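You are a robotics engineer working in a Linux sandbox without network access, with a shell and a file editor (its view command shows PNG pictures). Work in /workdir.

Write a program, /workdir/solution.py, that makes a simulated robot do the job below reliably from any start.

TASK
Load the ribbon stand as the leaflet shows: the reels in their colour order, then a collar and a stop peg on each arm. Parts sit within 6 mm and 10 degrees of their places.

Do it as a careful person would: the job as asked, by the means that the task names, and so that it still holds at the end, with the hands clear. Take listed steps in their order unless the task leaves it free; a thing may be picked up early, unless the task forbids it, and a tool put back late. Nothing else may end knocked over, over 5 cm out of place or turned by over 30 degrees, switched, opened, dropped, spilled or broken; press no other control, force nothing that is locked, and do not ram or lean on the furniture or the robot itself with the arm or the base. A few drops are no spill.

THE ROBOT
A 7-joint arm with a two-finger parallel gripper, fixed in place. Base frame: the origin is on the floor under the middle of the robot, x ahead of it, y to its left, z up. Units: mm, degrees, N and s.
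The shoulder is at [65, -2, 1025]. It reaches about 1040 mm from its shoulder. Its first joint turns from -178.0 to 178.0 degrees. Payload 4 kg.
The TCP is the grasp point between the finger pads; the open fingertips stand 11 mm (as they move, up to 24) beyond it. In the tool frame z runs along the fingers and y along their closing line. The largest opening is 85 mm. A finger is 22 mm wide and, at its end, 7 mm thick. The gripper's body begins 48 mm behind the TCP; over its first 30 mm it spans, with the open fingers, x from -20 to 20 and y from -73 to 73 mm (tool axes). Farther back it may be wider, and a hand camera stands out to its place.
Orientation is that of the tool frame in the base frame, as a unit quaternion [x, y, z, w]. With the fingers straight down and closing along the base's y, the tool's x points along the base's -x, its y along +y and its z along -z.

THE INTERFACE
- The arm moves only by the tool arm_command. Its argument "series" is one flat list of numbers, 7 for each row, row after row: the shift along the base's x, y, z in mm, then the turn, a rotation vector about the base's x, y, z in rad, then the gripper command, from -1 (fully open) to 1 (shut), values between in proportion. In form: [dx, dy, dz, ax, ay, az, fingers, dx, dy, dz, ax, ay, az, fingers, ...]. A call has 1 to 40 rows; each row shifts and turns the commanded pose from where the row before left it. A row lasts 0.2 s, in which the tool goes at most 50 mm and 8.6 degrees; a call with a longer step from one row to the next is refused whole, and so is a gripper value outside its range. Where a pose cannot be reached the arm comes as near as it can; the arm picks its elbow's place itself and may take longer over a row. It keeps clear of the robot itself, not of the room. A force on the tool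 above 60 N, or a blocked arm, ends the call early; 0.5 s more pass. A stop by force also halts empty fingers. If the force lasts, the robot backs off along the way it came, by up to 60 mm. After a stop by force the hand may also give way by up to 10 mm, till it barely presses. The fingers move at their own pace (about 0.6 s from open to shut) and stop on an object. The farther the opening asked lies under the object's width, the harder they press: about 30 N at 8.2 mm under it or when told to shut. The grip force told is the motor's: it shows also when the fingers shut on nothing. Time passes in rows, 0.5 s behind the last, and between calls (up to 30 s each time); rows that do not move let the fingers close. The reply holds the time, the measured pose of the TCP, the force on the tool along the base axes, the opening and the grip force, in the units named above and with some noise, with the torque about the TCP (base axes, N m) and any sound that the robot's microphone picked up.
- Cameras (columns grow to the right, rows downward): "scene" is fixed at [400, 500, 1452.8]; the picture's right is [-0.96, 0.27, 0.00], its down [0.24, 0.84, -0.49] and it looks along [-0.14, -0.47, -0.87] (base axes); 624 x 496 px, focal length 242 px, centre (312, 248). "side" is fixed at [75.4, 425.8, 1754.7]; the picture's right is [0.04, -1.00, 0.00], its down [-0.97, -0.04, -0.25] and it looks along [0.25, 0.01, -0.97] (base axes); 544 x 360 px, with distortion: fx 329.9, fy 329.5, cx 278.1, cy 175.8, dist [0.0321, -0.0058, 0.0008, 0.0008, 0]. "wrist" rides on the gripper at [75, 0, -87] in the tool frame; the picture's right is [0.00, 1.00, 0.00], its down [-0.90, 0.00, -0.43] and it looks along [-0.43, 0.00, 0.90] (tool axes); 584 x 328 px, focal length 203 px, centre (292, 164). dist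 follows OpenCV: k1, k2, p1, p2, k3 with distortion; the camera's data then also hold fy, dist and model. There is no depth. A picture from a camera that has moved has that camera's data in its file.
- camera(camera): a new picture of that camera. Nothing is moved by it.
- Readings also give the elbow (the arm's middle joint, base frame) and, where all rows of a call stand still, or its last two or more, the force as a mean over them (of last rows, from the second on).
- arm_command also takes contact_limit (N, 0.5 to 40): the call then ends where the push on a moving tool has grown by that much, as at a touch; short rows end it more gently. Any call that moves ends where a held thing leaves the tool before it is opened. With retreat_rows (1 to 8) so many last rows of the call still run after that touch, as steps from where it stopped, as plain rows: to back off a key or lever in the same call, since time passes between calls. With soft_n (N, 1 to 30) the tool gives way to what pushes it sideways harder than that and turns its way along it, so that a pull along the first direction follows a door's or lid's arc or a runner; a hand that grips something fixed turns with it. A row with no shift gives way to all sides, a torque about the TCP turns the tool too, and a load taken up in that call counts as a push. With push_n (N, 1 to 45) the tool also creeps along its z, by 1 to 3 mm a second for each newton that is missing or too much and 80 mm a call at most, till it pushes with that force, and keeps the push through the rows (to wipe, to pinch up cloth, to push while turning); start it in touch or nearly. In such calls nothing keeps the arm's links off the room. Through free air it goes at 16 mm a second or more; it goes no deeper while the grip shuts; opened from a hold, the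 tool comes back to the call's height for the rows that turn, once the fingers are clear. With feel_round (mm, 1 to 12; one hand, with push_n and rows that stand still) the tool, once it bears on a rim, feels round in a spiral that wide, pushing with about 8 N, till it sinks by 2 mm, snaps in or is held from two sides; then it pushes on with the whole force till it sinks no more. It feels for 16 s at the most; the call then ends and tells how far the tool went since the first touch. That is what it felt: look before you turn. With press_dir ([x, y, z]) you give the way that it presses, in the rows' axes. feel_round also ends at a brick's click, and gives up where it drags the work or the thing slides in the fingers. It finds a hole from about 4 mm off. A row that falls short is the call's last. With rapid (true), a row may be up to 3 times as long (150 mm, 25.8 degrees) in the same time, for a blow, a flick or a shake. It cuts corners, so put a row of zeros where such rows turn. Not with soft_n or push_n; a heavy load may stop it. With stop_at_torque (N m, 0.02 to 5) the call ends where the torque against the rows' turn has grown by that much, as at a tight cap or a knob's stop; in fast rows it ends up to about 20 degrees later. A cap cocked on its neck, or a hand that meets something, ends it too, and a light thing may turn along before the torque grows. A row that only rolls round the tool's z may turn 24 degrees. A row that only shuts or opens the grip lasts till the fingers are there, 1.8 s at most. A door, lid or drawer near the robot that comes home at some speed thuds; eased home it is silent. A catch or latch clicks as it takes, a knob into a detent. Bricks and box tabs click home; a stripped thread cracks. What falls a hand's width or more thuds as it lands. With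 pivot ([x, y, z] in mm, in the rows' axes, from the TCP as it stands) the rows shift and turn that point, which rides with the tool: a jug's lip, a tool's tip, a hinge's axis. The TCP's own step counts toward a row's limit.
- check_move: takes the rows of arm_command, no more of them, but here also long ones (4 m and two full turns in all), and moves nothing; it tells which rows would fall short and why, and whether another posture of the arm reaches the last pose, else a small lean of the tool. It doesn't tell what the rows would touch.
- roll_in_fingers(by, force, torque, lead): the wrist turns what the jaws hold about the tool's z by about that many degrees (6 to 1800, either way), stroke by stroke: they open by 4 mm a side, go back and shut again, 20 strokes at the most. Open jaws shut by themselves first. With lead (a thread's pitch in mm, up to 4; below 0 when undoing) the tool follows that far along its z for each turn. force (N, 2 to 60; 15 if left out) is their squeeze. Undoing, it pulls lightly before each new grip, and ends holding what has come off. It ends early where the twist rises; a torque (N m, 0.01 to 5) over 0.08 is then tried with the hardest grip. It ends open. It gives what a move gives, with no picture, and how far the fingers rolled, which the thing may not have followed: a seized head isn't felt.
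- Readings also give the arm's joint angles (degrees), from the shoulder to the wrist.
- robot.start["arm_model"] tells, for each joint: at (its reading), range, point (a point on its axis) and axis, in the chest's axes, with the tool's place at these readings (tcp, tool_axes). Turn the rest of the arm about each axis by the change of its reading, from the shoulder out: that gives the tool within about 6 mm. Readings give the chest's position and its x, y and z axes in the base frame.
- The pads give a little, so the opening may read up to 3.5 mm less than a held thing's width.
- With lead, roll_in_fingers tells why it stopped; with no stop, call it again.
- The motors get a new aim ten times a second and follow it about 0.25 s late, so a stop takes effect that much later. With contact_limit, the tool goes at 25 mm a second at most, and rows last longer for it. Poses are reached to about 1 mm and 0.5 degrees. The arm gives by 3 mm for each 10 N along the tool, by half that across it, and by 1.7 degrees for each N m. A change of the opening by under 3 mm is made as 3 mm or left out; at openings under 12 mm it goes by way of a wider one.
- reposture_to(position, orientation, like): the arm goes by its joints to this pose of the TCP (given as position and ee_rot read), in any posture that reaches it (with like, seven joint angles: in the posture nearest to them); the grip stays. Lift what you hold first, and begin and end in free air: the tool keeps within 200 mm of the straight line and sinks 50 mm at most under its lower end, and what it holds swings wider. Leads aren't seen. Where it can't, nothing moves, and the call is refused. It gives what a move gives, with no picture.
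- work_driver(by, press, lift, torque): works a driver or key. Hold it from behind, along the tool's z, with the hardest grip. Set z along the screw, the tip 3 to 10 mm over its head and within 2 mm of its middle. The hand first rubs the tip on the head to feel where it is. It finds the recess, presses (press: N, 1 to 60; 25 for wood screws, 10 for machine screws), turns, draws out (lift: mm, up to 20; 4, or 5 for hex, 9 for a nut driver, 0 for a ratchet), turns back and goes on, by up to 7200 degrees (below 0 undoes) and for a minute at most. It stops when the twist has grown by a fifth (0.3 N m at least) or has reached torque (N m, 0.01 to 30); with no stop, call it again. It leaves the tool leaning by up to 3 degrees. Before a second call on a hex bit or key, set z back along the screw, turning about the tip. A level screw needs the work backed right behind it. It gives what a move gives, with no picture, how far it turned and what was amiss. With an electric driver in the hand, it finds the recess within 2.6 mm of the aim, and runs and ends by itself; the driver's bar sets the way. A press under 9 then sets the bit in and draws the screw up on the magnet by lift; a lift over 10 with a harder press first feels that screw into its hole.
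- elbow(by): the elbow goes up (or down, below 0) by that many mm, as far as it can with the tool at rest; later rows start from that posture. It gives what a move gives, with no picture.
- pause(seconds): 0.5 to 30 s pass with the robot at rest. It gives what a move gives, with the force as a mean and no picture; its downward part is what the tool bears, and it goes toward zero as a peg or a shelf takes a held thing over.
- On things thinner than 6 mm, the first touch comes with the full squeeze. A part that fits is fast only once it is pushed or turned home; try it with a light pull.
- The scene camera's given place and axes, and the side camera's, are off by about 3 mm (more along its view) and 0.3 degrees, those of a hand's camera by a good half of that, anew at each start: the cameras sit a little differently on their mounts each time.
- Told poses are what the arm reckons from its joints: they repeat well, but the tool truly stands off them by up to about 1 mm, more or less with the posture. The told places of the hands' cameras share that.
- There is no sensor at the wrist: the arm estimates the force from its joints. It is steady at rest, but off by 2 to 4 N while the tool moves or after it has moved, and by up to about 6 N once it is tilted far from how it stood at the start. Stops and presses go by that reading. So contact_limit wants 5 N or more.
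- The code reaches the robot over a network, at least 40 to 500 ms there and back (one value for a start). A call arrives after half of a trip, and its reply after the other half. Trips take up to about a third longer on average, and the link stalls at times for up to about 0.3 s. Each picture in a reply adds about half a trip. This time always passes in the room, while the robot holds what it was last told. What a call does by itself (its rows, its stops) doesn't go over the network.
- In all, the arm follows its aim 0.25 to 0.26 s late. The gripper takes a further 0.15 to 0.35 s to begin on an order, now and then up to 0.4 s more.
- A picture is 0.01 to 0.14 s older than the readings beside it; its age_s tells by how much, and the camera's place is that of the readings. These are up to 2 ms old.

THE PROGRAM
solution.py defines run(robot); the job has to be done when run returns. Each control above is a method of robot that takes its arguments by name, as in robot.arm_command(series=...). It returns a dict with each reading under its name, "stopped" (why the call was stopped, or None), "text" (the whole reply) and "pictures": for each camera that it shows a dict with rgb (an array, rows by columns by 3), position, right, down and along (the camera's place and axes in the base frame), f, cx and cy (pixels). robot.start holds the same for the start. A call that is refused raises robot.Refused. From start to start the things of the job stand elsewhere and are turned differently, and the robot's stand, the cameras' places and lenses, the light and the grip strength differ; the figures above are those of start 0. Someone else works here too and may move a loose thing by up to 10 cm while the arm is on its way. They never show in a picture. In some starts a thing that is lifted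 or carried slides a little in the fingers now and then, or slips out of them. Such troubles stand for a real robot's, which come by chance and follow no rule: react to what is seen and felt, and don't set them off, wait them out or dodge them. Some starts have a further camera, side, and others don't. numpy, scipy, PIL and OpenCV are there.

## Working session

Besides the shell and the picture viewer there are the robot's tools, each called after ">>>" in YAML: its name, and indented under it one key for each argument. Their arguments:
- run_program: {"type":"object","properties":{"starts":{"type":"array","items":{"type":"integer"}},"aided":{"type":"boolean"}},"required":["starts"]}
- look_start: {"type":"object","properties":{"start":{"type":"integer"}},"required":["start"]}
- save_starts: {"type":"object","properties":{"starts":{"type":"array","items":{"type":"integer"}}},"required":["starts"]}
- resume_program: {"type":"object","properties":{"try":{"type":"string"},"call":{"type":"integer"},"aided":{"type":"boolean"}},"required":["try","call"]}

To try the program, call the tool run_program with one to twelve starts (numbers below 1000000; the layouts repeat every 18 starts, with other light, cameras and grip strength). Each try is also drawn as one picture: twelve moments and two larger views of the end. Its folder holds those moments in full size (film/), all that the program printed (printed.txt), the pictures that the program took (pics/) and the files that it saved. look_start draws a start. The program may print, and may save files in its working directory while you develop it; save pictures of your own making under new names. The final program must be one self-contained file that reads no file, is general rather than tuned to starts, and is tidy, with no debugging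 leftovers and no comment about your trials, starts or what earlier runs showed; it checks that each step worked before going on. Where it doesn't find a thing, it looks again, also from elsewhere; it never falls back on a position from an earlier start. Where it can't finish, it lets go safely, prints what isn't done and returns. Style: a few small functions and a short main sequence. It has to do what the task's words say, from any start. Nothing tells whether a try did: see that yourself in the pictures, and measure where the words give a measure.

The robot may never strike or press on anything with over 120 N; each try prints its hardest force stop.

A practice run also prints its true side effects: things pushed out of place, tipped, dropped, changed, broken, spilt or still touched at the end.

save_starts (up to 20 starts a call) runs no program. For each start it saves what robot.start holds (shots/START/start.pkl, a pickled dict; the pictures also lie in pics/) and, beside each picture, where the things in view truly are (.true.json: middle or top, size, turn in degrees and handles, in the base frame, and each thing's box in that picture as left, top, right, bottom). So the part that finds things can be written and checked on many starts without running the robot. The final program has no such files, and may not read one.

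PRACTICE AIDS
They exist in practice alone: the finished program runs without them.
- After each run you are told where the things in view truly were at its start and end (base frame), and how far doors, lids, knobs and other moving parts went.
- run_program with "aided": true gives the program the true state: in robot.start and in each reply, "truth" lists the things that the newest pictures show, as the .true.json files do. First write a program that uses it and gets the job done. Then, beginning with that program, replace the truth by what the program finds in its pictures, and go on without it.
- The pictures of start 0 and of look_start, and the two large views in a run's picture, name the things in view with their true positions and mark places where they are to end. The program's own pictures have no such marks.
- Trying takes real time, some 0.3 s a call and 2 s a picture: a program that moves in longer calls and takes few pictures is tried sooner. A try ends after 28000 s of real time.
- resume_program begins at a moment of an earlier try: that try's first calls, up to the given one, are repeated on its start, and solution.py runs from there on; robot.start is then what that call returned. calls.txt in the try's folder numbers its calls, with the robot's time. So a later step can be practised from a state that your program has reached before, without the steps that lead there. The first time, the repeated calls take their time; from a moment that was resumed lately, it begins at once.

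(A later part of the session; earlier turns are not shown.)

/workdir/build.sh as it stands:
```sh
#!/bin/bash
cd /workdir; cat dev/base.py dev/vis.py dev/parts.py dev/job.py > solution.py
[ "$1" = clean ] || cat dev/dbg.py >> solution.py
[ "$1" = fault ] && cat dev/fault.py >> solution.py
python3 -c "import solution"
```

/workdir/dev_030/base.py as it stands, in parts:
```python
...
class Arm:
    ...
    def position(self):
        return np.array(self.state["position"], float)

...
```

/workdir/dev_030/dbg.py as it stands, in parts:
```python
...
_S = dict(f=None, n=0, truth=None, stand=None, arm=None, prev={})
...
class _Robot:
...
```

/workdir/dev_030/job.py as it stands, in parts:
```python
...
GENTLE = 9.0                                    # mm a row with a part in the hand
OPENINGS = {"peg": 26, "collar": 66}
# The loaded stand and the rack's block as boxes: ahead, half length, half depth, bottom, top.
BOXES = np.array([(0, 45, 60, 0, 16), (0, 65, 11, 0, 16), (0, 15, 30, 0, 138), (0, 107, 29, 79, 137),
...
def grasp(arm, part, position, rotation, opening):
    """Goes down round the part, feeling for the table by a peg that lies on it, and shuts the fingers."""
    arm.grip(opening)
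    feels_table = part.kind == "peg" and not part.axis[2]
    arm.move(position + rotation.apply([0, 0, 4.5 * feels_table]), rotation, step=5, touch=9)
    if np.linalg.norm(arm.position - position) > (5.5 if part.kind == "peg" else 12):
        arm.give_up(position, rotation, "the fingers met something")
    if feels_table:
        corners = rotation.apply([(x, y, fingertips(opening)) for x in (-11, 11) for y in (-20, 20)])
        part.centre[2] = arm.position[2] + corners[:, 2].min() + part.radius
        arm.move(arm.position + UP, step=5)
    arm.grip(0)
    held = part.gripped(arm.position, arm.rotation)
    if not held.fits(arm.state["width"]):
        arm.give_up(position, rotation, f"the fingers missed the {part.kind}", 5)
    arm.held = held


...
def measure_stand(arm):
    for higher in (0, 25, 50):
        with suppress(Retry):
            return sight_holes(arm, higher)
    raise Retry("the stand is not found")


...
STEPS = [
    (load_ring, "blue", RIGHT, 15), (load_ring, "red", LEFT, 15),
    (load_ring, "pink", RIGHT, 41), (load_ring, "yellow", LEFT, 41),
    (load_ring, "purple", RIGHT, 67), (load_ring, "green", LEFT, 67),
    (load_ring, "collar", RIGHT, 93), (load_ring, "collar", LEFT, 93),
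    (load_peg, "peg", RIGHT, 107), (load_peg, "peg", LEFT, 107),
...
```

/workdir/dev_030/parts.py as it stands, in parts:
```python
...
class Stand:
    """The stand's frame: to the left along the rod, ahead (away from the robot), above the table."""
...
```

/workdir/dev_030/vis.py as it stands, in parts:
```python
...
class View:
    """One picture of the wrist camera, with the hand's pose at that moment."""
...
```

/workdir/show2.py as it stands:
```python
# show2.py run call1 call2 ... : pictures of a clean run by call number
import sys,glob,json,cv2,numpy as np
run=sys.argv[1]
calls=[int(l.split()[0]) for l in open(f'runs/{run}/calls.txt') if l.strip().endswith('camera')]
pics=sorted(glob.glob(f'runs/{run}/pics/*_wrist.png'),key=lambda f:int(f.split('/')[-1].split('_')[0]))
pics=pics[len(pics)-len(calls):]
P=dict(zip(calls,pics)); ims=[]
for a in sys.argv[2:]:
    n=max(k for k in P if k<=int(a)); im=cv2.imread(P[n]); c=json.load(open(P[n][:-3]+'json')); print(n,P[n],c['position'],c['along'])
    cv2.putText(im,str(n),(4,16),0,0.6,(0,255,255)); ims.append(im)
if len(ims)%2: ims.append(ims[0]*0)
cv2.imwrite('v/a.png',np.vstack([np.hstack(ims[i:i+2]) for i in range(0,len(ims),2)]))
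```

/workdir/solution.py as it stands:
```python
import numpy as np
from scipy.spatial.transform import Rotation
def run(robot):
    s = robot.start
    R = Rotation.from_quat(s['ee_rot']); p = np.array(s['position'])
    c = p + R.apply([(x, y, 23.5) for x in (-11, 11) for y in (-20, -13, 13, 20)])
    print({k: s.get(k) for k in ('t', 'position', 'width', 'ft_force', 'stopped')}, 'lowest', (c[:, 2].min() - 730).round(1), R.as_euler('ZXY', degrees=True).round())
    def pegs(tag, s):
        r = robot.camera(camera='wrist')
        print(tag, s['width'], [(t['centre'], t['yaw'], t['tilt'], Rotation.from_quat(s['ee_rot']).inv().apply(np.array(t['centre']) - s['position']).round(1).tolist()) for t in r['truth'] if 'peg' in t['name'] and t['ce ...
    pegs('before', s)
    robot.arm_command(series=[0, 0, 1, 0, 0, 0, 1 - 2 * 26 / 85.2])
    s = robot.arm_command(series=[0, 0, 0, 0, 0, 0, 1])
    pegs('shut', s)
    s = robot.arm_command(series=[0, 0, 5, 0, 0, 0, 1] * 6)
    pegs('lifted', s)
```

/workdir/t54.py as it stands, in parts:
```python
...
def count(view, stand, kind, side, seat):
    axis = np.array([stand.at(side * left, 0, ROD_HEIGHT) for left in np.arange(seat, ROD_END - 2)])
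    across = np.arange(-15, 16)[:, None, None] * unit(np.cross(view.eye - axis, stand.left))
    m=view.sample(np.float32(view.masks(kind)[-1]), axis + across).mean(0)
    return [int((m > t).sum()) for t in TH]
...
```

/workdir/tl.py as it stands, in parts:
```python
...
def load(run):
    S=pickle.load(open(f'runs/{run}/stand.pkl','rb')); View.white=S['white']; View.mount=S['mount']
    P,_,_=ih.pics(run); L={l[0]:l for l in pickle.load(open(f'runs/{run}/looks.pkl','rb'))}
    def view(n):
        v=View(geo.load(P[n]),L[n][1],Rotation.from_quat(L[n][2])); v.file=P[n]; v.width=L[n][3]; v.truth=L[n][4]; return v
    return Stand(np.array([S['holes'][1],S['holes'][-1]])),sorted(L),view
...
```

>>> resume_program:
  try: "036_start251016"
  call: 361
  aided: true

```text
start 251016: the program ran to its end; ended at 665 s after 6 calls; force stops 0; side effects: ribbon peg l is still touched; picture: runs/040_start251016/film.png
truly, at the start (base frame, mm): narrow ribbon reel middle [191.0, 393.0, 763.0], turned 130.0 degrees; narrow ribbon reel middle [407.0, 177.0, 763.0], turned 130.0 degrees; narrow ribbon reel middle [232.0, 352.0, 763.0], turned 130.0 degrees; narrow ribbon reel middle [448.0, 136.0, 763.0], turned 130.0 degrees; narrow ribbon reel middle [150.0, 434.0, 763.0], turned 130.0 degrees; narrow ribbon reel middle [366.0, 218.0, 763.0], turned 130.0 degrees; wooden collar middle [109.0, 475.0, 754.0], turned -49.0 degrees; stop peg middle [355.0, 290.0, 737.0], turned -32.0 degrees; wooden collar middle [489.0, 95.0, 754.0], turned -49.0 degrees; stop peg middle [304.0, 461.0, 737.0], turned 134.0 degrees
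truly, at the end (base frame, mm): narrow ribbon reel middle [396.0, 421.0, 838.0], turned 45.0 degrees; narrow ribbon reel middle [378.0, 440.0, 838.0], turned 45.0 degrees; narrow ribbon reel middle [359.0, 458.0, 838.0], turned 45.0 degrees; narrow ribbon reel middle [436.0, 382.0, 838.0], turned 45.0 degrees; narrow ribbon reel middle [454.0, 363.0, 838.0], turned 45.0 degrees; narrow ribbon reel middle [472.0, 345.0, 838.0], turned 45.0 degrees; wooden collar middle [345.0, 472.0, 838.0], turned 46.0 degrees; stop peg middle [455.0, 127.0, 770.0], turned -137.0 degrees; wooden collar middle [486.0, 331.0, 838.0], turned 45.0 degrees; stop peg middle [304.0, 461.0, 737.0], turned 134.0 degrees; waxed holder block middle [617.0, -47.0, 746.0], turned 43.0 degrees; stick-on rosette middle [745.0, 45.0, 740.0], turned -45.0 degrees; waxed holder block middle [672.0, -102.0, 746.0], turned 45.0 degrees; waxed holder block middle [726.0, -156.0, 746.0], turned 47.0 degrees; leaflet middle [619.0, 550.0, 863.0], turned -39.0 degrees
{'t': 661.2, 'position': [437.1, 147.5, 763.2], 'width': 25.9, 'ft_force': [0.4, -1.5, 2.0], 'stopped': "stopped in row 15: the force on the tool changed by as much as was asked; the commanded pose now lies on the row's line, as far along as the tool got"} lowest 8.7 [ 130.   -0. -135.]
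before 25.9 [([454.0, 127.0, 741.0], -136.0, 90, [3.1, 0.2, 34.5])]
shut 14.0 [([455.0, 127.0, 741.0], -137.0, 89, [3.3, -0.7, 35.7])]
lifted 14.0 [([455.0, 127.0, 770.0], -137.0, 89, [3.2, -0.5, 36.1])]
```

>>> resume_program:
  try: "036_start251016"
  call: 384
  aided: true

```text
start 251016: the program ran to its end; ended at 720 s after 6 calls; force stops 0; side effects: ribbon peg l is still touched; picture: runs/041_start251016/film.png
truly, at the start (base frame, mm): narrow ribbon reel middle [191.0, 393.0, 763.0], turned 130.0 degrees; narrow ribbon reel middle [407.0, 177.0, 763.0], turned 130.0 degrees; narrow ribbon reel middle [232.0, 352.0, 763.0], turned 130.0 degrees; narrow ribbon reel middle [448.0, 136.0, 763.0], turned 130.0 degrees; narrow ribbon reel middle [150.0, 434.0, 763.0], turned 130.0 degrees; narrow ribbon reel middle [366.0, 218.0, 763.0], turned 130.0 degrees; wooden collar middle [109.0, 475.0, 754.0], turned -49.0 degrees; stop peg middle [355.0, 290.0, 737.0], turned -32.0 degrees; wooden collar middle [489.0, 95.0, 754.0], turned -49.0 degrees; stop peg middle [304.0, 461.0, 737.0], turned 134.0 degrees
truly, at the end (base frame, mm): narrow ribbon reel middle [396.0, 421.0, 838.0], turned 45.0 degrees; narrow ribbon reel middle [378.0, 440.0, 838.0], turned 45.0 degrees; narrow ribbon reel middle [359.0, 458.0, 838.0], turned 45.0 degrees; narrow ribbon reel middle [436.0, 382.0, 838.0], turned 45.0 degrees; narrow ribbon reel middle [454.0, 363.0, 838.0], turned 45.0 degrees; narrow ribbon reel middle [472.0, 345.0, 838.0], turned 45.0 degrees; wooden collar middle [345.0, 472.0, 838.0], turned 46.0 degrees; stop peg middle [454.0, 126.0, 771.0], turned -136.0 degrees; wooden collar middle [487.0, 331.0, 838.0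], turned 45.0 degrees; stop peg middle [304.0, 461.0, 737.0], turned 134.0 degrees; waxed holder block middle [617.0, -47.0, 746.0], turned 43.0 degrees; stick-on rosette middle [745.0, 45.0, 740.0], turned -45.0 degrees; waxed holder block middle [672.0, -102.0, 746.0], turned 45.0 degrees; waxed holder block middle [726.0, -156.0, 746.0], turned 47.0 degrees; leaflet middle [619.0, 550.0, 863.0], turned -39.0 degrees
{'t': 715.8, 'position': [445.0, 130.1, 766.9], 'width': 25.5, 'ft_force': [1.0, -1.3, 0.2], 'stopped': "stopped in row 15: the force on the tool changed by as much as was asked; the commanded pose now lies on the row's line, as far along as the tool got"} lowest 8.3 [135. -10. 145.]
before 25.5 [([454.0, 127.0, 741.0], -136.0, 90, [22.0, 0.3, 16.6])]
shut 13.3 [([454.0, 126.0, 741.0], -136.0, 90, [22.8, 0.8, 16.8])]
lifted 13.3 [([454.0, 126.0, 771.0], -136.0, 90, [22.9, 0.9, 17.4])]
```

```bash
cd /workdir && python3 - <<'E'
p='dev/parts.py'; s=open(p).read()
a='''    """Goes down round the part, feeling for the table by a peg that lies on it, and shuts the fingers."""
'''
b='''    """Goes down round the part, feeling for the table by a peg that lies on it, and shuts the fingers.

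    After a failure it makes do with a shallower hold, as a peg may lie on the rack's board, between the chocks.
    """
'''
assert a in s; s=s.replace(a,b)
a='(5.5 if part.kind == "peg" else 12)'; assert a in s
s=s.replace(a,'(5.5 if part.kind == "peg" and not arm.blocked else 12)')
a='part.centre[2] = arm.position[2] + corners[:, 2].min() + part.radius'; assert a in s
s=s.replace(a,'part.centre[2] = min(arm.position[2] + corners[:, 2].min() + part.radius, part.centre[2] + BOARD)')
a='OPENINGS = {"peg": 26, "collar": 66}\n'; assert a in s
s=s.replace(a,"BOARD = 4.5                                     # thickness of the rack's board\n"+a)
open(p,'w').write(s)
E
./build.sh && python3 show2.py 036_start251019 307 388 400 419 432 443 454 473
```

```text
307 runs/036_start251019/pics/351_wrist.png [501.6, 245.4, 1199.5] [-0.0065, -0.0013, -1.0]
357 runs/036_start251019/pics/404_wrist.png [604.8, 265.9, 920.0] [-0.0024, 0.3389, -0.9409]
400 runs/036_start251019/pics/450_wrist.png [501.9, 304.7, 891.8] [-0.4717, 0.8194, -0.3258]
419 runs/036_start251019/pics/470_wrist.png [630.8, 522.0, 1004.4] [-0.0921, -0.021, -0.9956]
426 runs/036_start251019/pics/477_wrist.png [262.7, 485.6, 1200.4] [-0.0086, -0.0031, -1.0]
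443 runs/036_start251019/pics/495_wrist.png [170.7, 477.1, 836.6] [0.9112, 0.242, -0.3334]
454 runs/036_start251019/pics/506_wrist.png [439.5, 422.5, 1200.1] [-0.0106, -0.0065, -0.9999]
472 runs/036_start251019/pics/525_wrist.png [381.7, 446.1, 911.8] [0.0315, 0.4316, -0.9015]Traceback (most recent call last):
  File "<stdin>", line 9, in <module>
AssertionError
```

View /workdir/v/a.png

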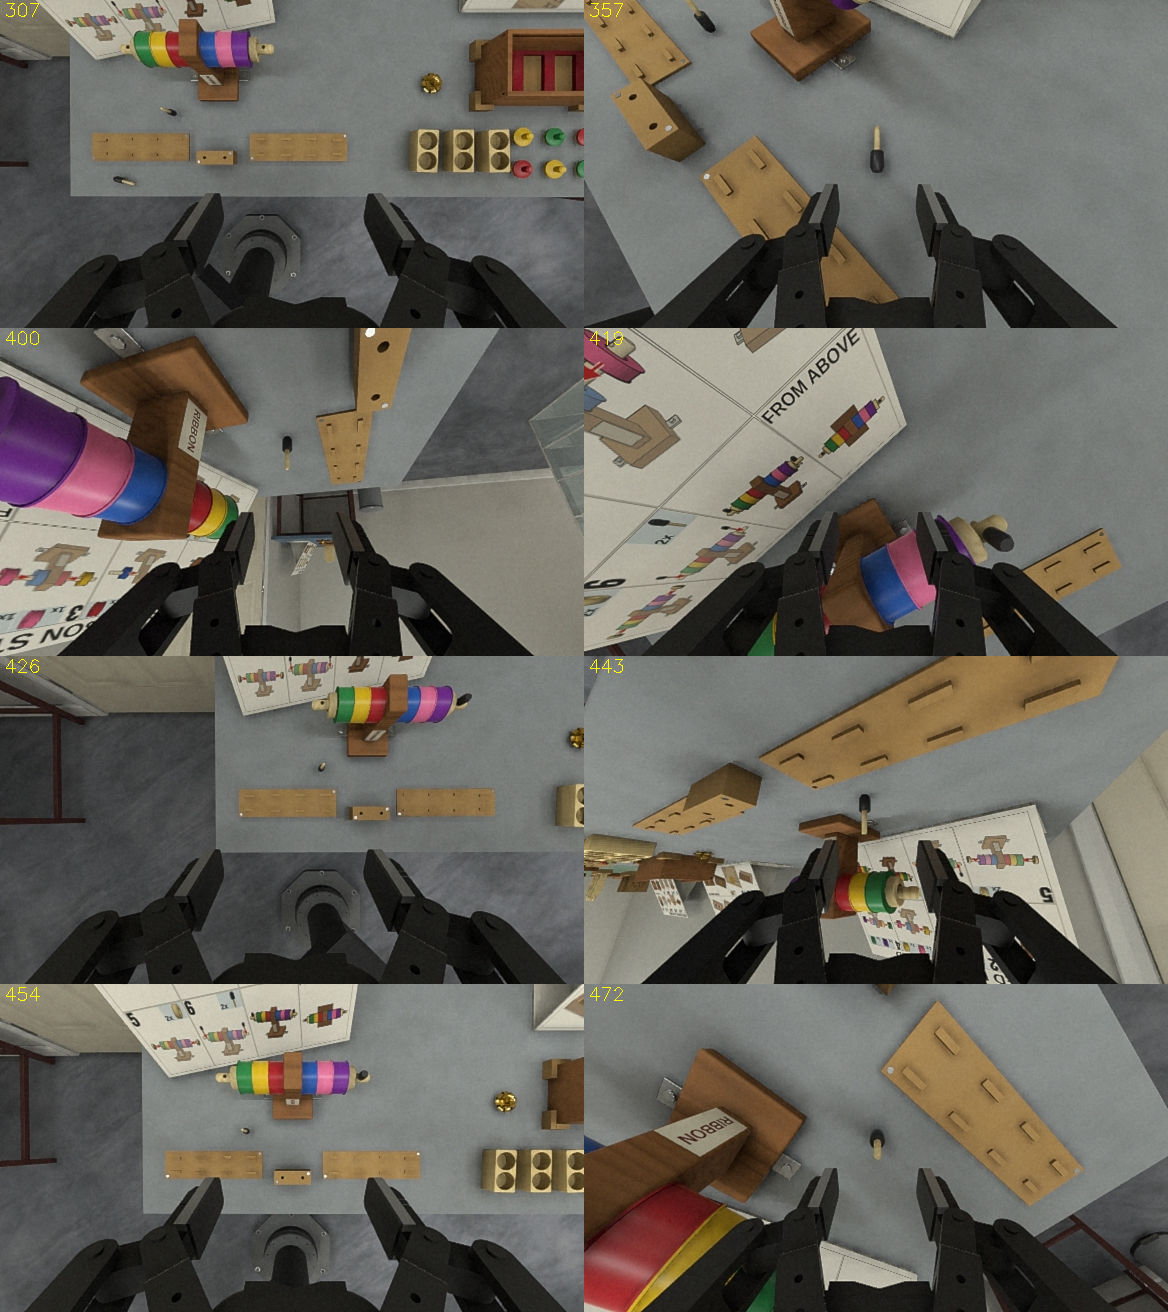

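```bash
cd /workdir && grep -l "^def grasp" dev/*.py && python3 - <<'E'
p='dev/job.py'; s=open(p).read()
a='''    """Goes down round the part, feeling for the table by a peg that lies on it, and shuts the fingers."""
'''
b='''    """Goes down round the part, feeling for the table by a peg that lies on it, and shuts the fingers.

    After a failure it makes do with a shallower hold, as a peg may lie on the rack's board, between the chocks.
    """
'''
assert a in s; s=s.replace(a,b)
a='(5.5 if part.kind == "peg" else 12)'; assert a in s
s=s.replace(a,'(5.5 if part.kind == "peg" and not arm.blocked else 12)')
a='part.centre[2] = arm.position[2] + corners[:, 2].min() + part.radius'; assert a in s
s=s.replace(a,'part.centre[2] = min(arm.position[2] + corners[:, 2].min() + part.radius, part.centre[2] + BOARD)')
a='OPENINGS = {"peg": 26, "collar": 66}\n'; assert a in s
s=s.replace(a,"BOARD = 4.5                                     # thickness of the rack's board\n"+a)
open(p,'w').write(s)
E
./build.sh clean && diff solution.py final_030.py; ./build.sh
```

```text
dev/job.py
502d501
< BOARD = 4.5                                     # thickness of the rack's board
666,669c665
<     """Goes down round the part, feeling for the table by a peg that lies on it, and shuts the fingers.
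< 
<     After a failure it makes do with a shallower hold, as a peg may lie on the rack's board, between the chocks.
<     """
---
>     """Goes down round the part, feeling for the table by a peg that lies on it, and shuts the fingers."""
673c669
<     if np.linalg.norm(arm.position - position) > (5.5 if part.kind == "peg" and not arm.blocked else 12):
---
>     if np.linalg.norm(arm.position - position) > (5.5 if part.kind == "peg" else 12):
677c673
<         part.centre[2] = min(arm.position[2] + corners[:, 2].min() + part.radius, part.centre[2] + BOARD)
---
>         part.centre[2] = arm.position[2] + corners[:, 2].min() + part.radius
```

>>> resume_program:
  try: "036_start251016"
  call: 344
  aided: true

```text
start 251016: the program crashed; ended at 735 s after 90 calls; force stops 0; side effects: none; picture: runs/042_start251016/film.png
truly, at the start (base frame, mm): narrow ribbon reel middle [191.0, 393.0, 763.0], turned 130.0 degrees; narrow ribbon reel middle [407.0, 177.0, 763.0], turned 130.0 degrees; narrow ribbon reel middle [232.0, 352.0, 763.0], turned 130.0 degrees; narrow ribbon reel middle [448.0, 136.0, 763.0], turned 130.0 degrees; narrow ribbon reel middle [150.0, 434.0, 763.0], turned 130.0 degrees; narrow ribbon reel middle [366.0, 218.0, 763.0], turned 130.0 degrees; wooden collar middle [109.0, 475.0, 754.0], turned -49.0 degrees; stop peg middle [355.0, 290.0, 737.0], turned -32.0 degrees; wooden collar middle [489.0, 95.0, 754.0], turned -49.0 degrees; stop peg middle [304.0, 461.0, 737.0], turned 134.0 degrees
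truly, at the end (base frame, mm): narrow ribbon reel middle [396.0, 421.0, 838.0], turned 45.0 degrees; narrow ribbon reel middle [378.0, 440.0, 838.0], turned 45.0 degrees; narrow ribbon reel middle [359.0, 458.0, 838.0], turned 45.0 degrees; narrow ribbon reel middle [436.0, 382.0, 838.0], turned 45.0 degrees; narrow ribbon reel middle [454.0, 363.0, 838.0], turned 45.0 degrees; narrow ribbon reel middle [472.0, 345.0, 838.0], turned 45.0 degrees; wooden collar middle [345.0, 472.0, 838.0], turned 46.0 degrees; stop peg middle [454.0, 127.0, 741.0], turned -136.0 degrees; wooden collar middle [487.0, 331.0, 838.0], turned 45.0 degrees; stop peg middle [304.0, 461.0, 737.0], turned 134.0 degrees
truly, parts that move: light switch rocker turns from -7 (shut) to 7 (open) degrees: 7 at the start, 7 to 7 on the way, 7 at the end
Stopped: the stand is not found
Not done: blue on the right arm
Not done: red on the left arm
Not done: pink on the right arm
Not done: yellow on the left arm
Not done: purple on the right arm
Not done: green on the left arm
Not done: collar on the right arm
Not done: collar on the left arm
Not done: peg on the right arm
Not done: peg on the left arm
Traceback (most recent call last):
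  File "solution.py", line 1123, in run
    for t in _S['truth'] or []: _log('   ', t['name'], _S['stand'].local(np.array(t['centre'])), t['tilt'])
                                                       ^^^^^^^^^^^^^^^^^
AttributeError: 'NoneType' object has no attribute 'local'
```

```bash
cd /workdir && ./build.sh && cat >> solution.py <<'E'
def run(robot):
    measure_stand(Arm(_Robot(robot)))
E
```

```text
(no output)
```

>>> resume_program:
  try: "036_start251016"
  call: 1
  aided: true

```text
start 251016: the program ran to its end; ended at 56 s after 42 calls; force stops 0; side effects: none; picture: runs/043_start251016/film.png
truly, at the start (base frame, mm): narrow ribbon reel middle [191.0, 393.0, 763.0], turned 130.0 degrees; narrow ribbon reel middle [407.0, 177.0, 763.0], turned 130.0 degrees; narrow ribbon reel middle [232.0, 352.0, 763.0], turned 130.0 degrees; narrow ribbon reel middle [448.0, 136.0, 763.0], turned 130.0 degrees; narrow ribbon reel middle [150.0, 434.0, 763.0], turned 130.0 degrees; narrow ribbon reel middle [366.0, 218.0, 763.0], turned 130.0 degrees; wooden collar middle [109.0, 475.0, 754.0], turned -49.0 degrees; stop peg middle [355.0, 290.0, 737.0], turned -32.0 degrees; wooden collar middle [489.0, 95.0, 754.0], turned -49.0 degrees; stop peg middle [304.0, 461.0, 737.0], turned 134.0 degrees
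truly, at the end (base frame, mm): narrow ribbon reel middle [191.0, 393.0, 763.0], turned 130.0 degrees; narrow ribbon reel middle [407.0, 177.0, 763.0], turned 130.0 degrees; narrow ribbon reel middle [232.0, 352.0, 763.0], turned 130.0 degrees; narrow ribbon reel middle [448.0, 136.0, 763.0], turned 130.0 degrees; narrow ribbon reel middle [150.0, 434.0, 763.0], turned 130.0 degrees; narrow ribbon reel middle [366.0, 218.0, 763.0], turned 130.0 degrees; wooden collar middle [109.0, 475.0, 754.0], turned -49.0 degrees; stop peg middle [355.0, 290.0, 737.0], turned -32.0 degrees; wooden collar middle [489.0, 95.0, 754.0], turned -49.0 degrees; stop peg middle [304.0, 461.0, 737.0], turned 134.0 degrees; leaflet middle [619.0, 550.0, 863.0], turned -39.0 degrees; stick-on rosette middle [745.0, 45.0, 740.0], turned -45.0 degrees; waxed holder block middle [617.0, -47.0, 746.0], turned 43.0 degrees
truly, parts that move: light switch rocker turns from -7 (shut) to 7 (open) degrees: 7 at the start, 7 to 7 on the way, 7 at the end
```

```bash
cd /workdir && ./build.sh && python3 - <<'E'
import pickle
S=pickle.load(open('runs/043_start251016/stand.pkl','rb'))
open('solution.py','a').write(f'''
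def measure_stand(arm):
    View.mount = np.array({S['mount'].tolist()}); View.white = np.array({S['white'].tolist()}, np.float32)
    _S['arm'] = arm; _S['stand'] = Stand(np.array({[S['holes'][1].tolist(), S['holes'][-1].tolist()]}))
    return _S['stand']
del STEPS[:8]
''')
print(S)
E
```

```text
{'holes': {1: array([333.47758705, 485.40595765, 848.05167116]), -1: array([500.13645244, 318.00384357, 847.79500303])}, 'mount': array([ 0.15118631,  0.22889052, -1.69328464,  0.0169318 , -0.17477177,
       -0.04085259]), 'white': array([0.95035464, 1.        , 1.0223881 ], dtype=float32)}
```

>>> resume_program:
  try: "036_start251016"
  call: 344
  aided: true

```text
start 251016: the program ran to its end; ended at 1146 s after 279 calls; force stops 0; side effects: none; picture: runs/044_start251016/film.png
truly, at the start (base frame, mm): narrow ribbon reel middle [191.0, 393.0, 763.0], turned 130.0 degrees; narrow ribbon reel middle [407.0, 177.0, 763.0], turned 130.0 degrees; narrow ribbon reel middle [232.0, 352.0, 763.0], turned 130.0 degrees; narrow ribbon reel middle [448.0, 136.0, 763.0], turned 130.0 degrees; narrow ribbon reel middle [150.0, 434.0, 763.0], turned 130.0 degrees; narrow ribbon reel middle [366.0, 218.0, 763.0], turned 130.0 degrees; wooden collar middle [109.0, 475.0, 754.0], turned -49.0 degrees; stop peg middle [355.0, 290.0, 737.0], turned -32.0 degrees; wooden collar middle [489.0, 95.0, 754.0], turned -49.0 degrees; stop peg middle [304.0, 461.0, 737.0], turned 134.0 degrees
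truly, at the end (base frame, mm): narrow ribbon reel middle [396.0, 421.0, 838.0], turned 45.0 degrees; narrow ribbon reel middle [378.0, 440.0, 838.0], turned 45.0 degrees; narrow ribbon reel middle [359.0, 458.0, 838.0], turned 45.0 degrees; narrow ribbon reel middle [436.0, 382.0, 838.0], turned 45.0 degrees; narrow ribbon reel middle [454.0, 363.0, 838.0], turned 45.0 degrees; narrow ribbon reel middle [472.0, 345.0, 838.0], turned 45.0 degrees; wooden collar middle [345.0, 472.0, 838.0], turned 45.0 degrees; stop peg middle [499.0, 318.0, 844.0], turned 166.0 degrees; wooden collar middle [487.0, 331.0, 838.0], turned 45.0 degrees; stop peg middle [332.0, 485.0, 844.0], turned 11.0 degrees
```

```bash
cd /workdir && grep -E 'RETRY|picked|close_in|peg in hand|before shutting|insert|SET DOWN|END' runs/044_start251016/log.txt | sed 's/  */ /g' | cut -c1-170
```

```text
[16 660s] close_in (array([-183.4, -172.3, 49. ]), array([-30., 0., 135.]))
[19 665s] before shutting (array([ 1.9, -5.9, 53.2]), 90)
[20 666s] RETRY the fingers missed the peg at [-184.2 -171.3 49.1] w 0.0
[41 717s] close_in (array([-200. , -165.5, 26.2]), array([ 130., 0., -135.]))
[45 723s] before shutting (array([ 2.5, -0.4, 33.6]), 90)
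[47 725s] picked peg [-4.8 -0. 24.4] [ 0.7 -0. 0.7] w 14.0
[47 725s] insert
[58 743s] peg in hand (array([ 3.8, 0.1, 34.4]), 3) est [ 4.4 -0. 33.6] tcp [-132.9 -14.5 174.8]
[63 748s] peg in hand (array([ 3.2, 0.3, 34.5]), 2) est [ 4.4 -0. 33.6] tcp [-131.9 -13.2 174.6]
[68 754s] peg in hand (array([ 3.1, 0.1, 34.3]), 2) est [ 4.4 -0. 33.6] tcp [-133.6 -15.6 174.4]
[75 761s] peg in hand (array([ 3. , -0.2, 35.1]), 2) est [ 4.4 -0. 33.6] tcp [-131. -14.8 174.9]
[83 769s] peg in hand (array([ 3.6, -0.1, 34.7]), 2) est [ 4.4 -0. 33.6] tcp [-134. -15.1 175.1]
[91 777s] peg in hand (array([ 3.5, -0.1, 33.9]), 2) est [ 4.4 -0. 33.6] tcp [-133.2 -12.8 174.2]
[96 782s] peg in hand (array([ 4. , -0.3, 34.1]), 2) est [ 4.4 -0. 33.6] tcp [-132.2 -16.2 174.7]
[124 840s] close_in (array([127.5, -27.6, 27.1]), array([ 5., 0., 145.]))
[128 847s] before shutting (array([ 16.4, -10.7, 13.5]), 90)
[130 854s] picked peg [ 8.8 0. 17.6] [ 0.8 -0. -0.6] w 13.6
[130 854s] insert
[130 854s] RETRY the peg needs another grasp at [173.9 -83.6 132.3] w 13.6
[131 855s] SET DOWN
[162 927s] close_in (array([-88.6, -92.2, 26.2]), array([ 150., 0., -135.]))
[166 933s] before shutting (array([ 1.4, 1.6, 26.9]), 90)
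[168 935s] picked peg [-8.6 0. 16.4] [ 0.7 -0. 0.7] w 13.6
[168 935s] insert
[173 947s] RETRY stopped in row 5: the held thing left the tool; the commanded pose is now the measured one at [ 50.2 -110. 179.4] w 0.0
[194 992s] close_in (array([ -31.3, -112.3, 25. ]), array([ 30., 0., 180.]))
[198 998s] before shutting (array([-10.8, -1.3, 18.5]), 90)
[200 1000s] picked peg [-0. -0. 17.7] [-1. -0. 0.] w 13.6
[200 1000s] insert
[200 1000s] RETRY the peg needs another grasp at [ -31.1 -111.9 34.5] w 13.6
[201 1001s] SET DOWN
[230 1073s] close_in (array([110.8, -93.1, 26.2]), array([ 150., 0., -135.]))
[234 1079s] before shutting (array([ 1.2, 1.2, 27.1]), 90)
[236 1081s] picked peg [-8.1 0. 17. ] [ 0.7 -0. 0.7] w 14.0
[236 1081s] insert
[250 1104s] peg in hand (array([ 2.4, -0.2, 29.1]), 0) est [ 1.1 0. 26.2] tcp [130.2 -12.5 167.2]
[258 1111s] peg in hand (array([ 2.5, -0.3, 29.4]), 1) est [ 1.1 0. 26.2] tcp [130.3 -10.8 167.6]
[265 1118s] peg in hand (array([ 2.9, -0.3, 29.3]), 1) est [ 1.1 0. 26.2] tcp [131.7 -13.5 167.7]
[279 1146s] END cpu 14
```

```bash
cd /workdir && sed -n '/\[47 725s\]/,/\[10[0-9] /p' runs/044_start251016/log.txt | grep -v picture | sed 's/  */ /g' | cut -c1-150 | head -40; python3 - <<'E'
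import glob,re
for run in ('029','031'):
    out=[]
    for f in sorted(glob.glob(f'runs/{run}_*/log.txt')):
        for seg in open(f).read().split('  insert')[1:]:
            n=seg.split('OVERLOOK')[0].count('peg in hand')
            if n: out.append(n)
    print(run,out)
E
```

```text
[47 725s] picked peg [-4.8 -0. 24.4] [ 0.7 -0. 0.7] w 14.0
[47 725s] insert
[47 725s] carry to [-132.8 -14.6 187.5] z [ 50. 50. -70.7] x [-50. -50. -70.7]
[58 743s] peg in hand (array([ 3.8, 0.1, 34.4]), 3) est [ 4.4 -0. 33.6] tcp [-132.9 -14.5 174.8]
[59 743s] arm_command STOP stopped in row 13: touch [0.6, 0.3, 1.3] w 14.0
[59 746s] guarded: short by [-0.5 -0.1 15.1]
[63 748s] peg in hand (array([ 3.2, 0.3, 34.5]), 2) est [ 4.4 -0. 33.6] tcp [-131.9 -13.2 174.6]
[64 748s] arm_command STOP stopped in row 12: touch [0.9, 0.6, 1.5] w 14.0
[64 752s] guarded: short by [ 0.2 0.5 15.3]
[68 754s] peg in hand (array([ 3.1, 0.1, 34.3]), 2) est [ 4.4 -0. 33.6] tcp [-133.6 -15.6 174.4]
[69 754s] arm_command STOP stopped in row 12: touch [1.6, -1.2, 2.7] w 14.0
[69 757s] guarded: short by [-0.7 -0.3 15.9]
[75 761s] peg in hand (array([ 3. , -0.2, 35.1]), 2) est [ 4.4 -0. 33.6] tcp [-131. -14.8 174.9]
[76 761s] arm_command STOP stopped in row 13: touch [1.4, -3.1, 0.1] w 14.0
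[76 764s] guarded: short by [-0.3 0.6 14.9]
[83 769s] peg in hand (array([ 3.6, -0.1, 34.7]), 2) est [ 4.4 -0. 33.6] tcp [-134. -15.1 175.1]
[84 769s] arm_command STOP stopped in row 14: touch [-0.5, 0.4, 1.2] w 13.6
[84 772s] guarded: short by [ 0.6 -0.3 15. ]
[91 777s] peg in hand (array([ 3.5, -0.1, 33.9]), 2) est [ 4.4 -0. 33.6] tcp [-133.2 -12.8 174.2]
[92 777s] arm_command STOP stopped in row 12: touch [-0.5, 0.8, 1.9] w 13.6
[92 780s] guarded: short by [-0.8 0.6 14.9]
[96 782s] peg in hand (array([ 4. , -0.3, 34.1]), 2) est [ 4.4 -0. 33.6] tcp [-132.2 -16.2 174.7]
[97 788s] guarded: short by [-0.8 0.4 -0.9]
[97 788s] release at [-133.1 -15.8 150.7] [0.4, -0.6, 2.5]
[105 797s] arm_command STOP stopped in row 21: touch [1.6, 0.6, 2.7] w 0.0
029 [1, 1, 1, 1, 1, 1, 1, 1, 1, 1, 1, 1, 1, 1, 1, 1, 1, 1, 1, 1, 1, 1, 1, 1]
031 [1, 1, 1, 1, 1, 1, 1, 1, 1, 1, 1, 1, 1, 1, 1, 1, 1, 1, 1, 1, 1, 5, 1, 1]
```

```bash
cd /workdir && ./build.sh clean && cp solution.py final_045.py && cp -r dev dev_045 && wc -l solution.py && awk 'length>120' solution.py | wc -l && grep -nE "print|open\(|pickle|truth" solution.py
```

```text
1002 solution.py
0
1000:        print("Stopped:", trouble)
1002:        print("Not done:", kind, "on the", "left" if side == LEFT else "right", "arm")
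```

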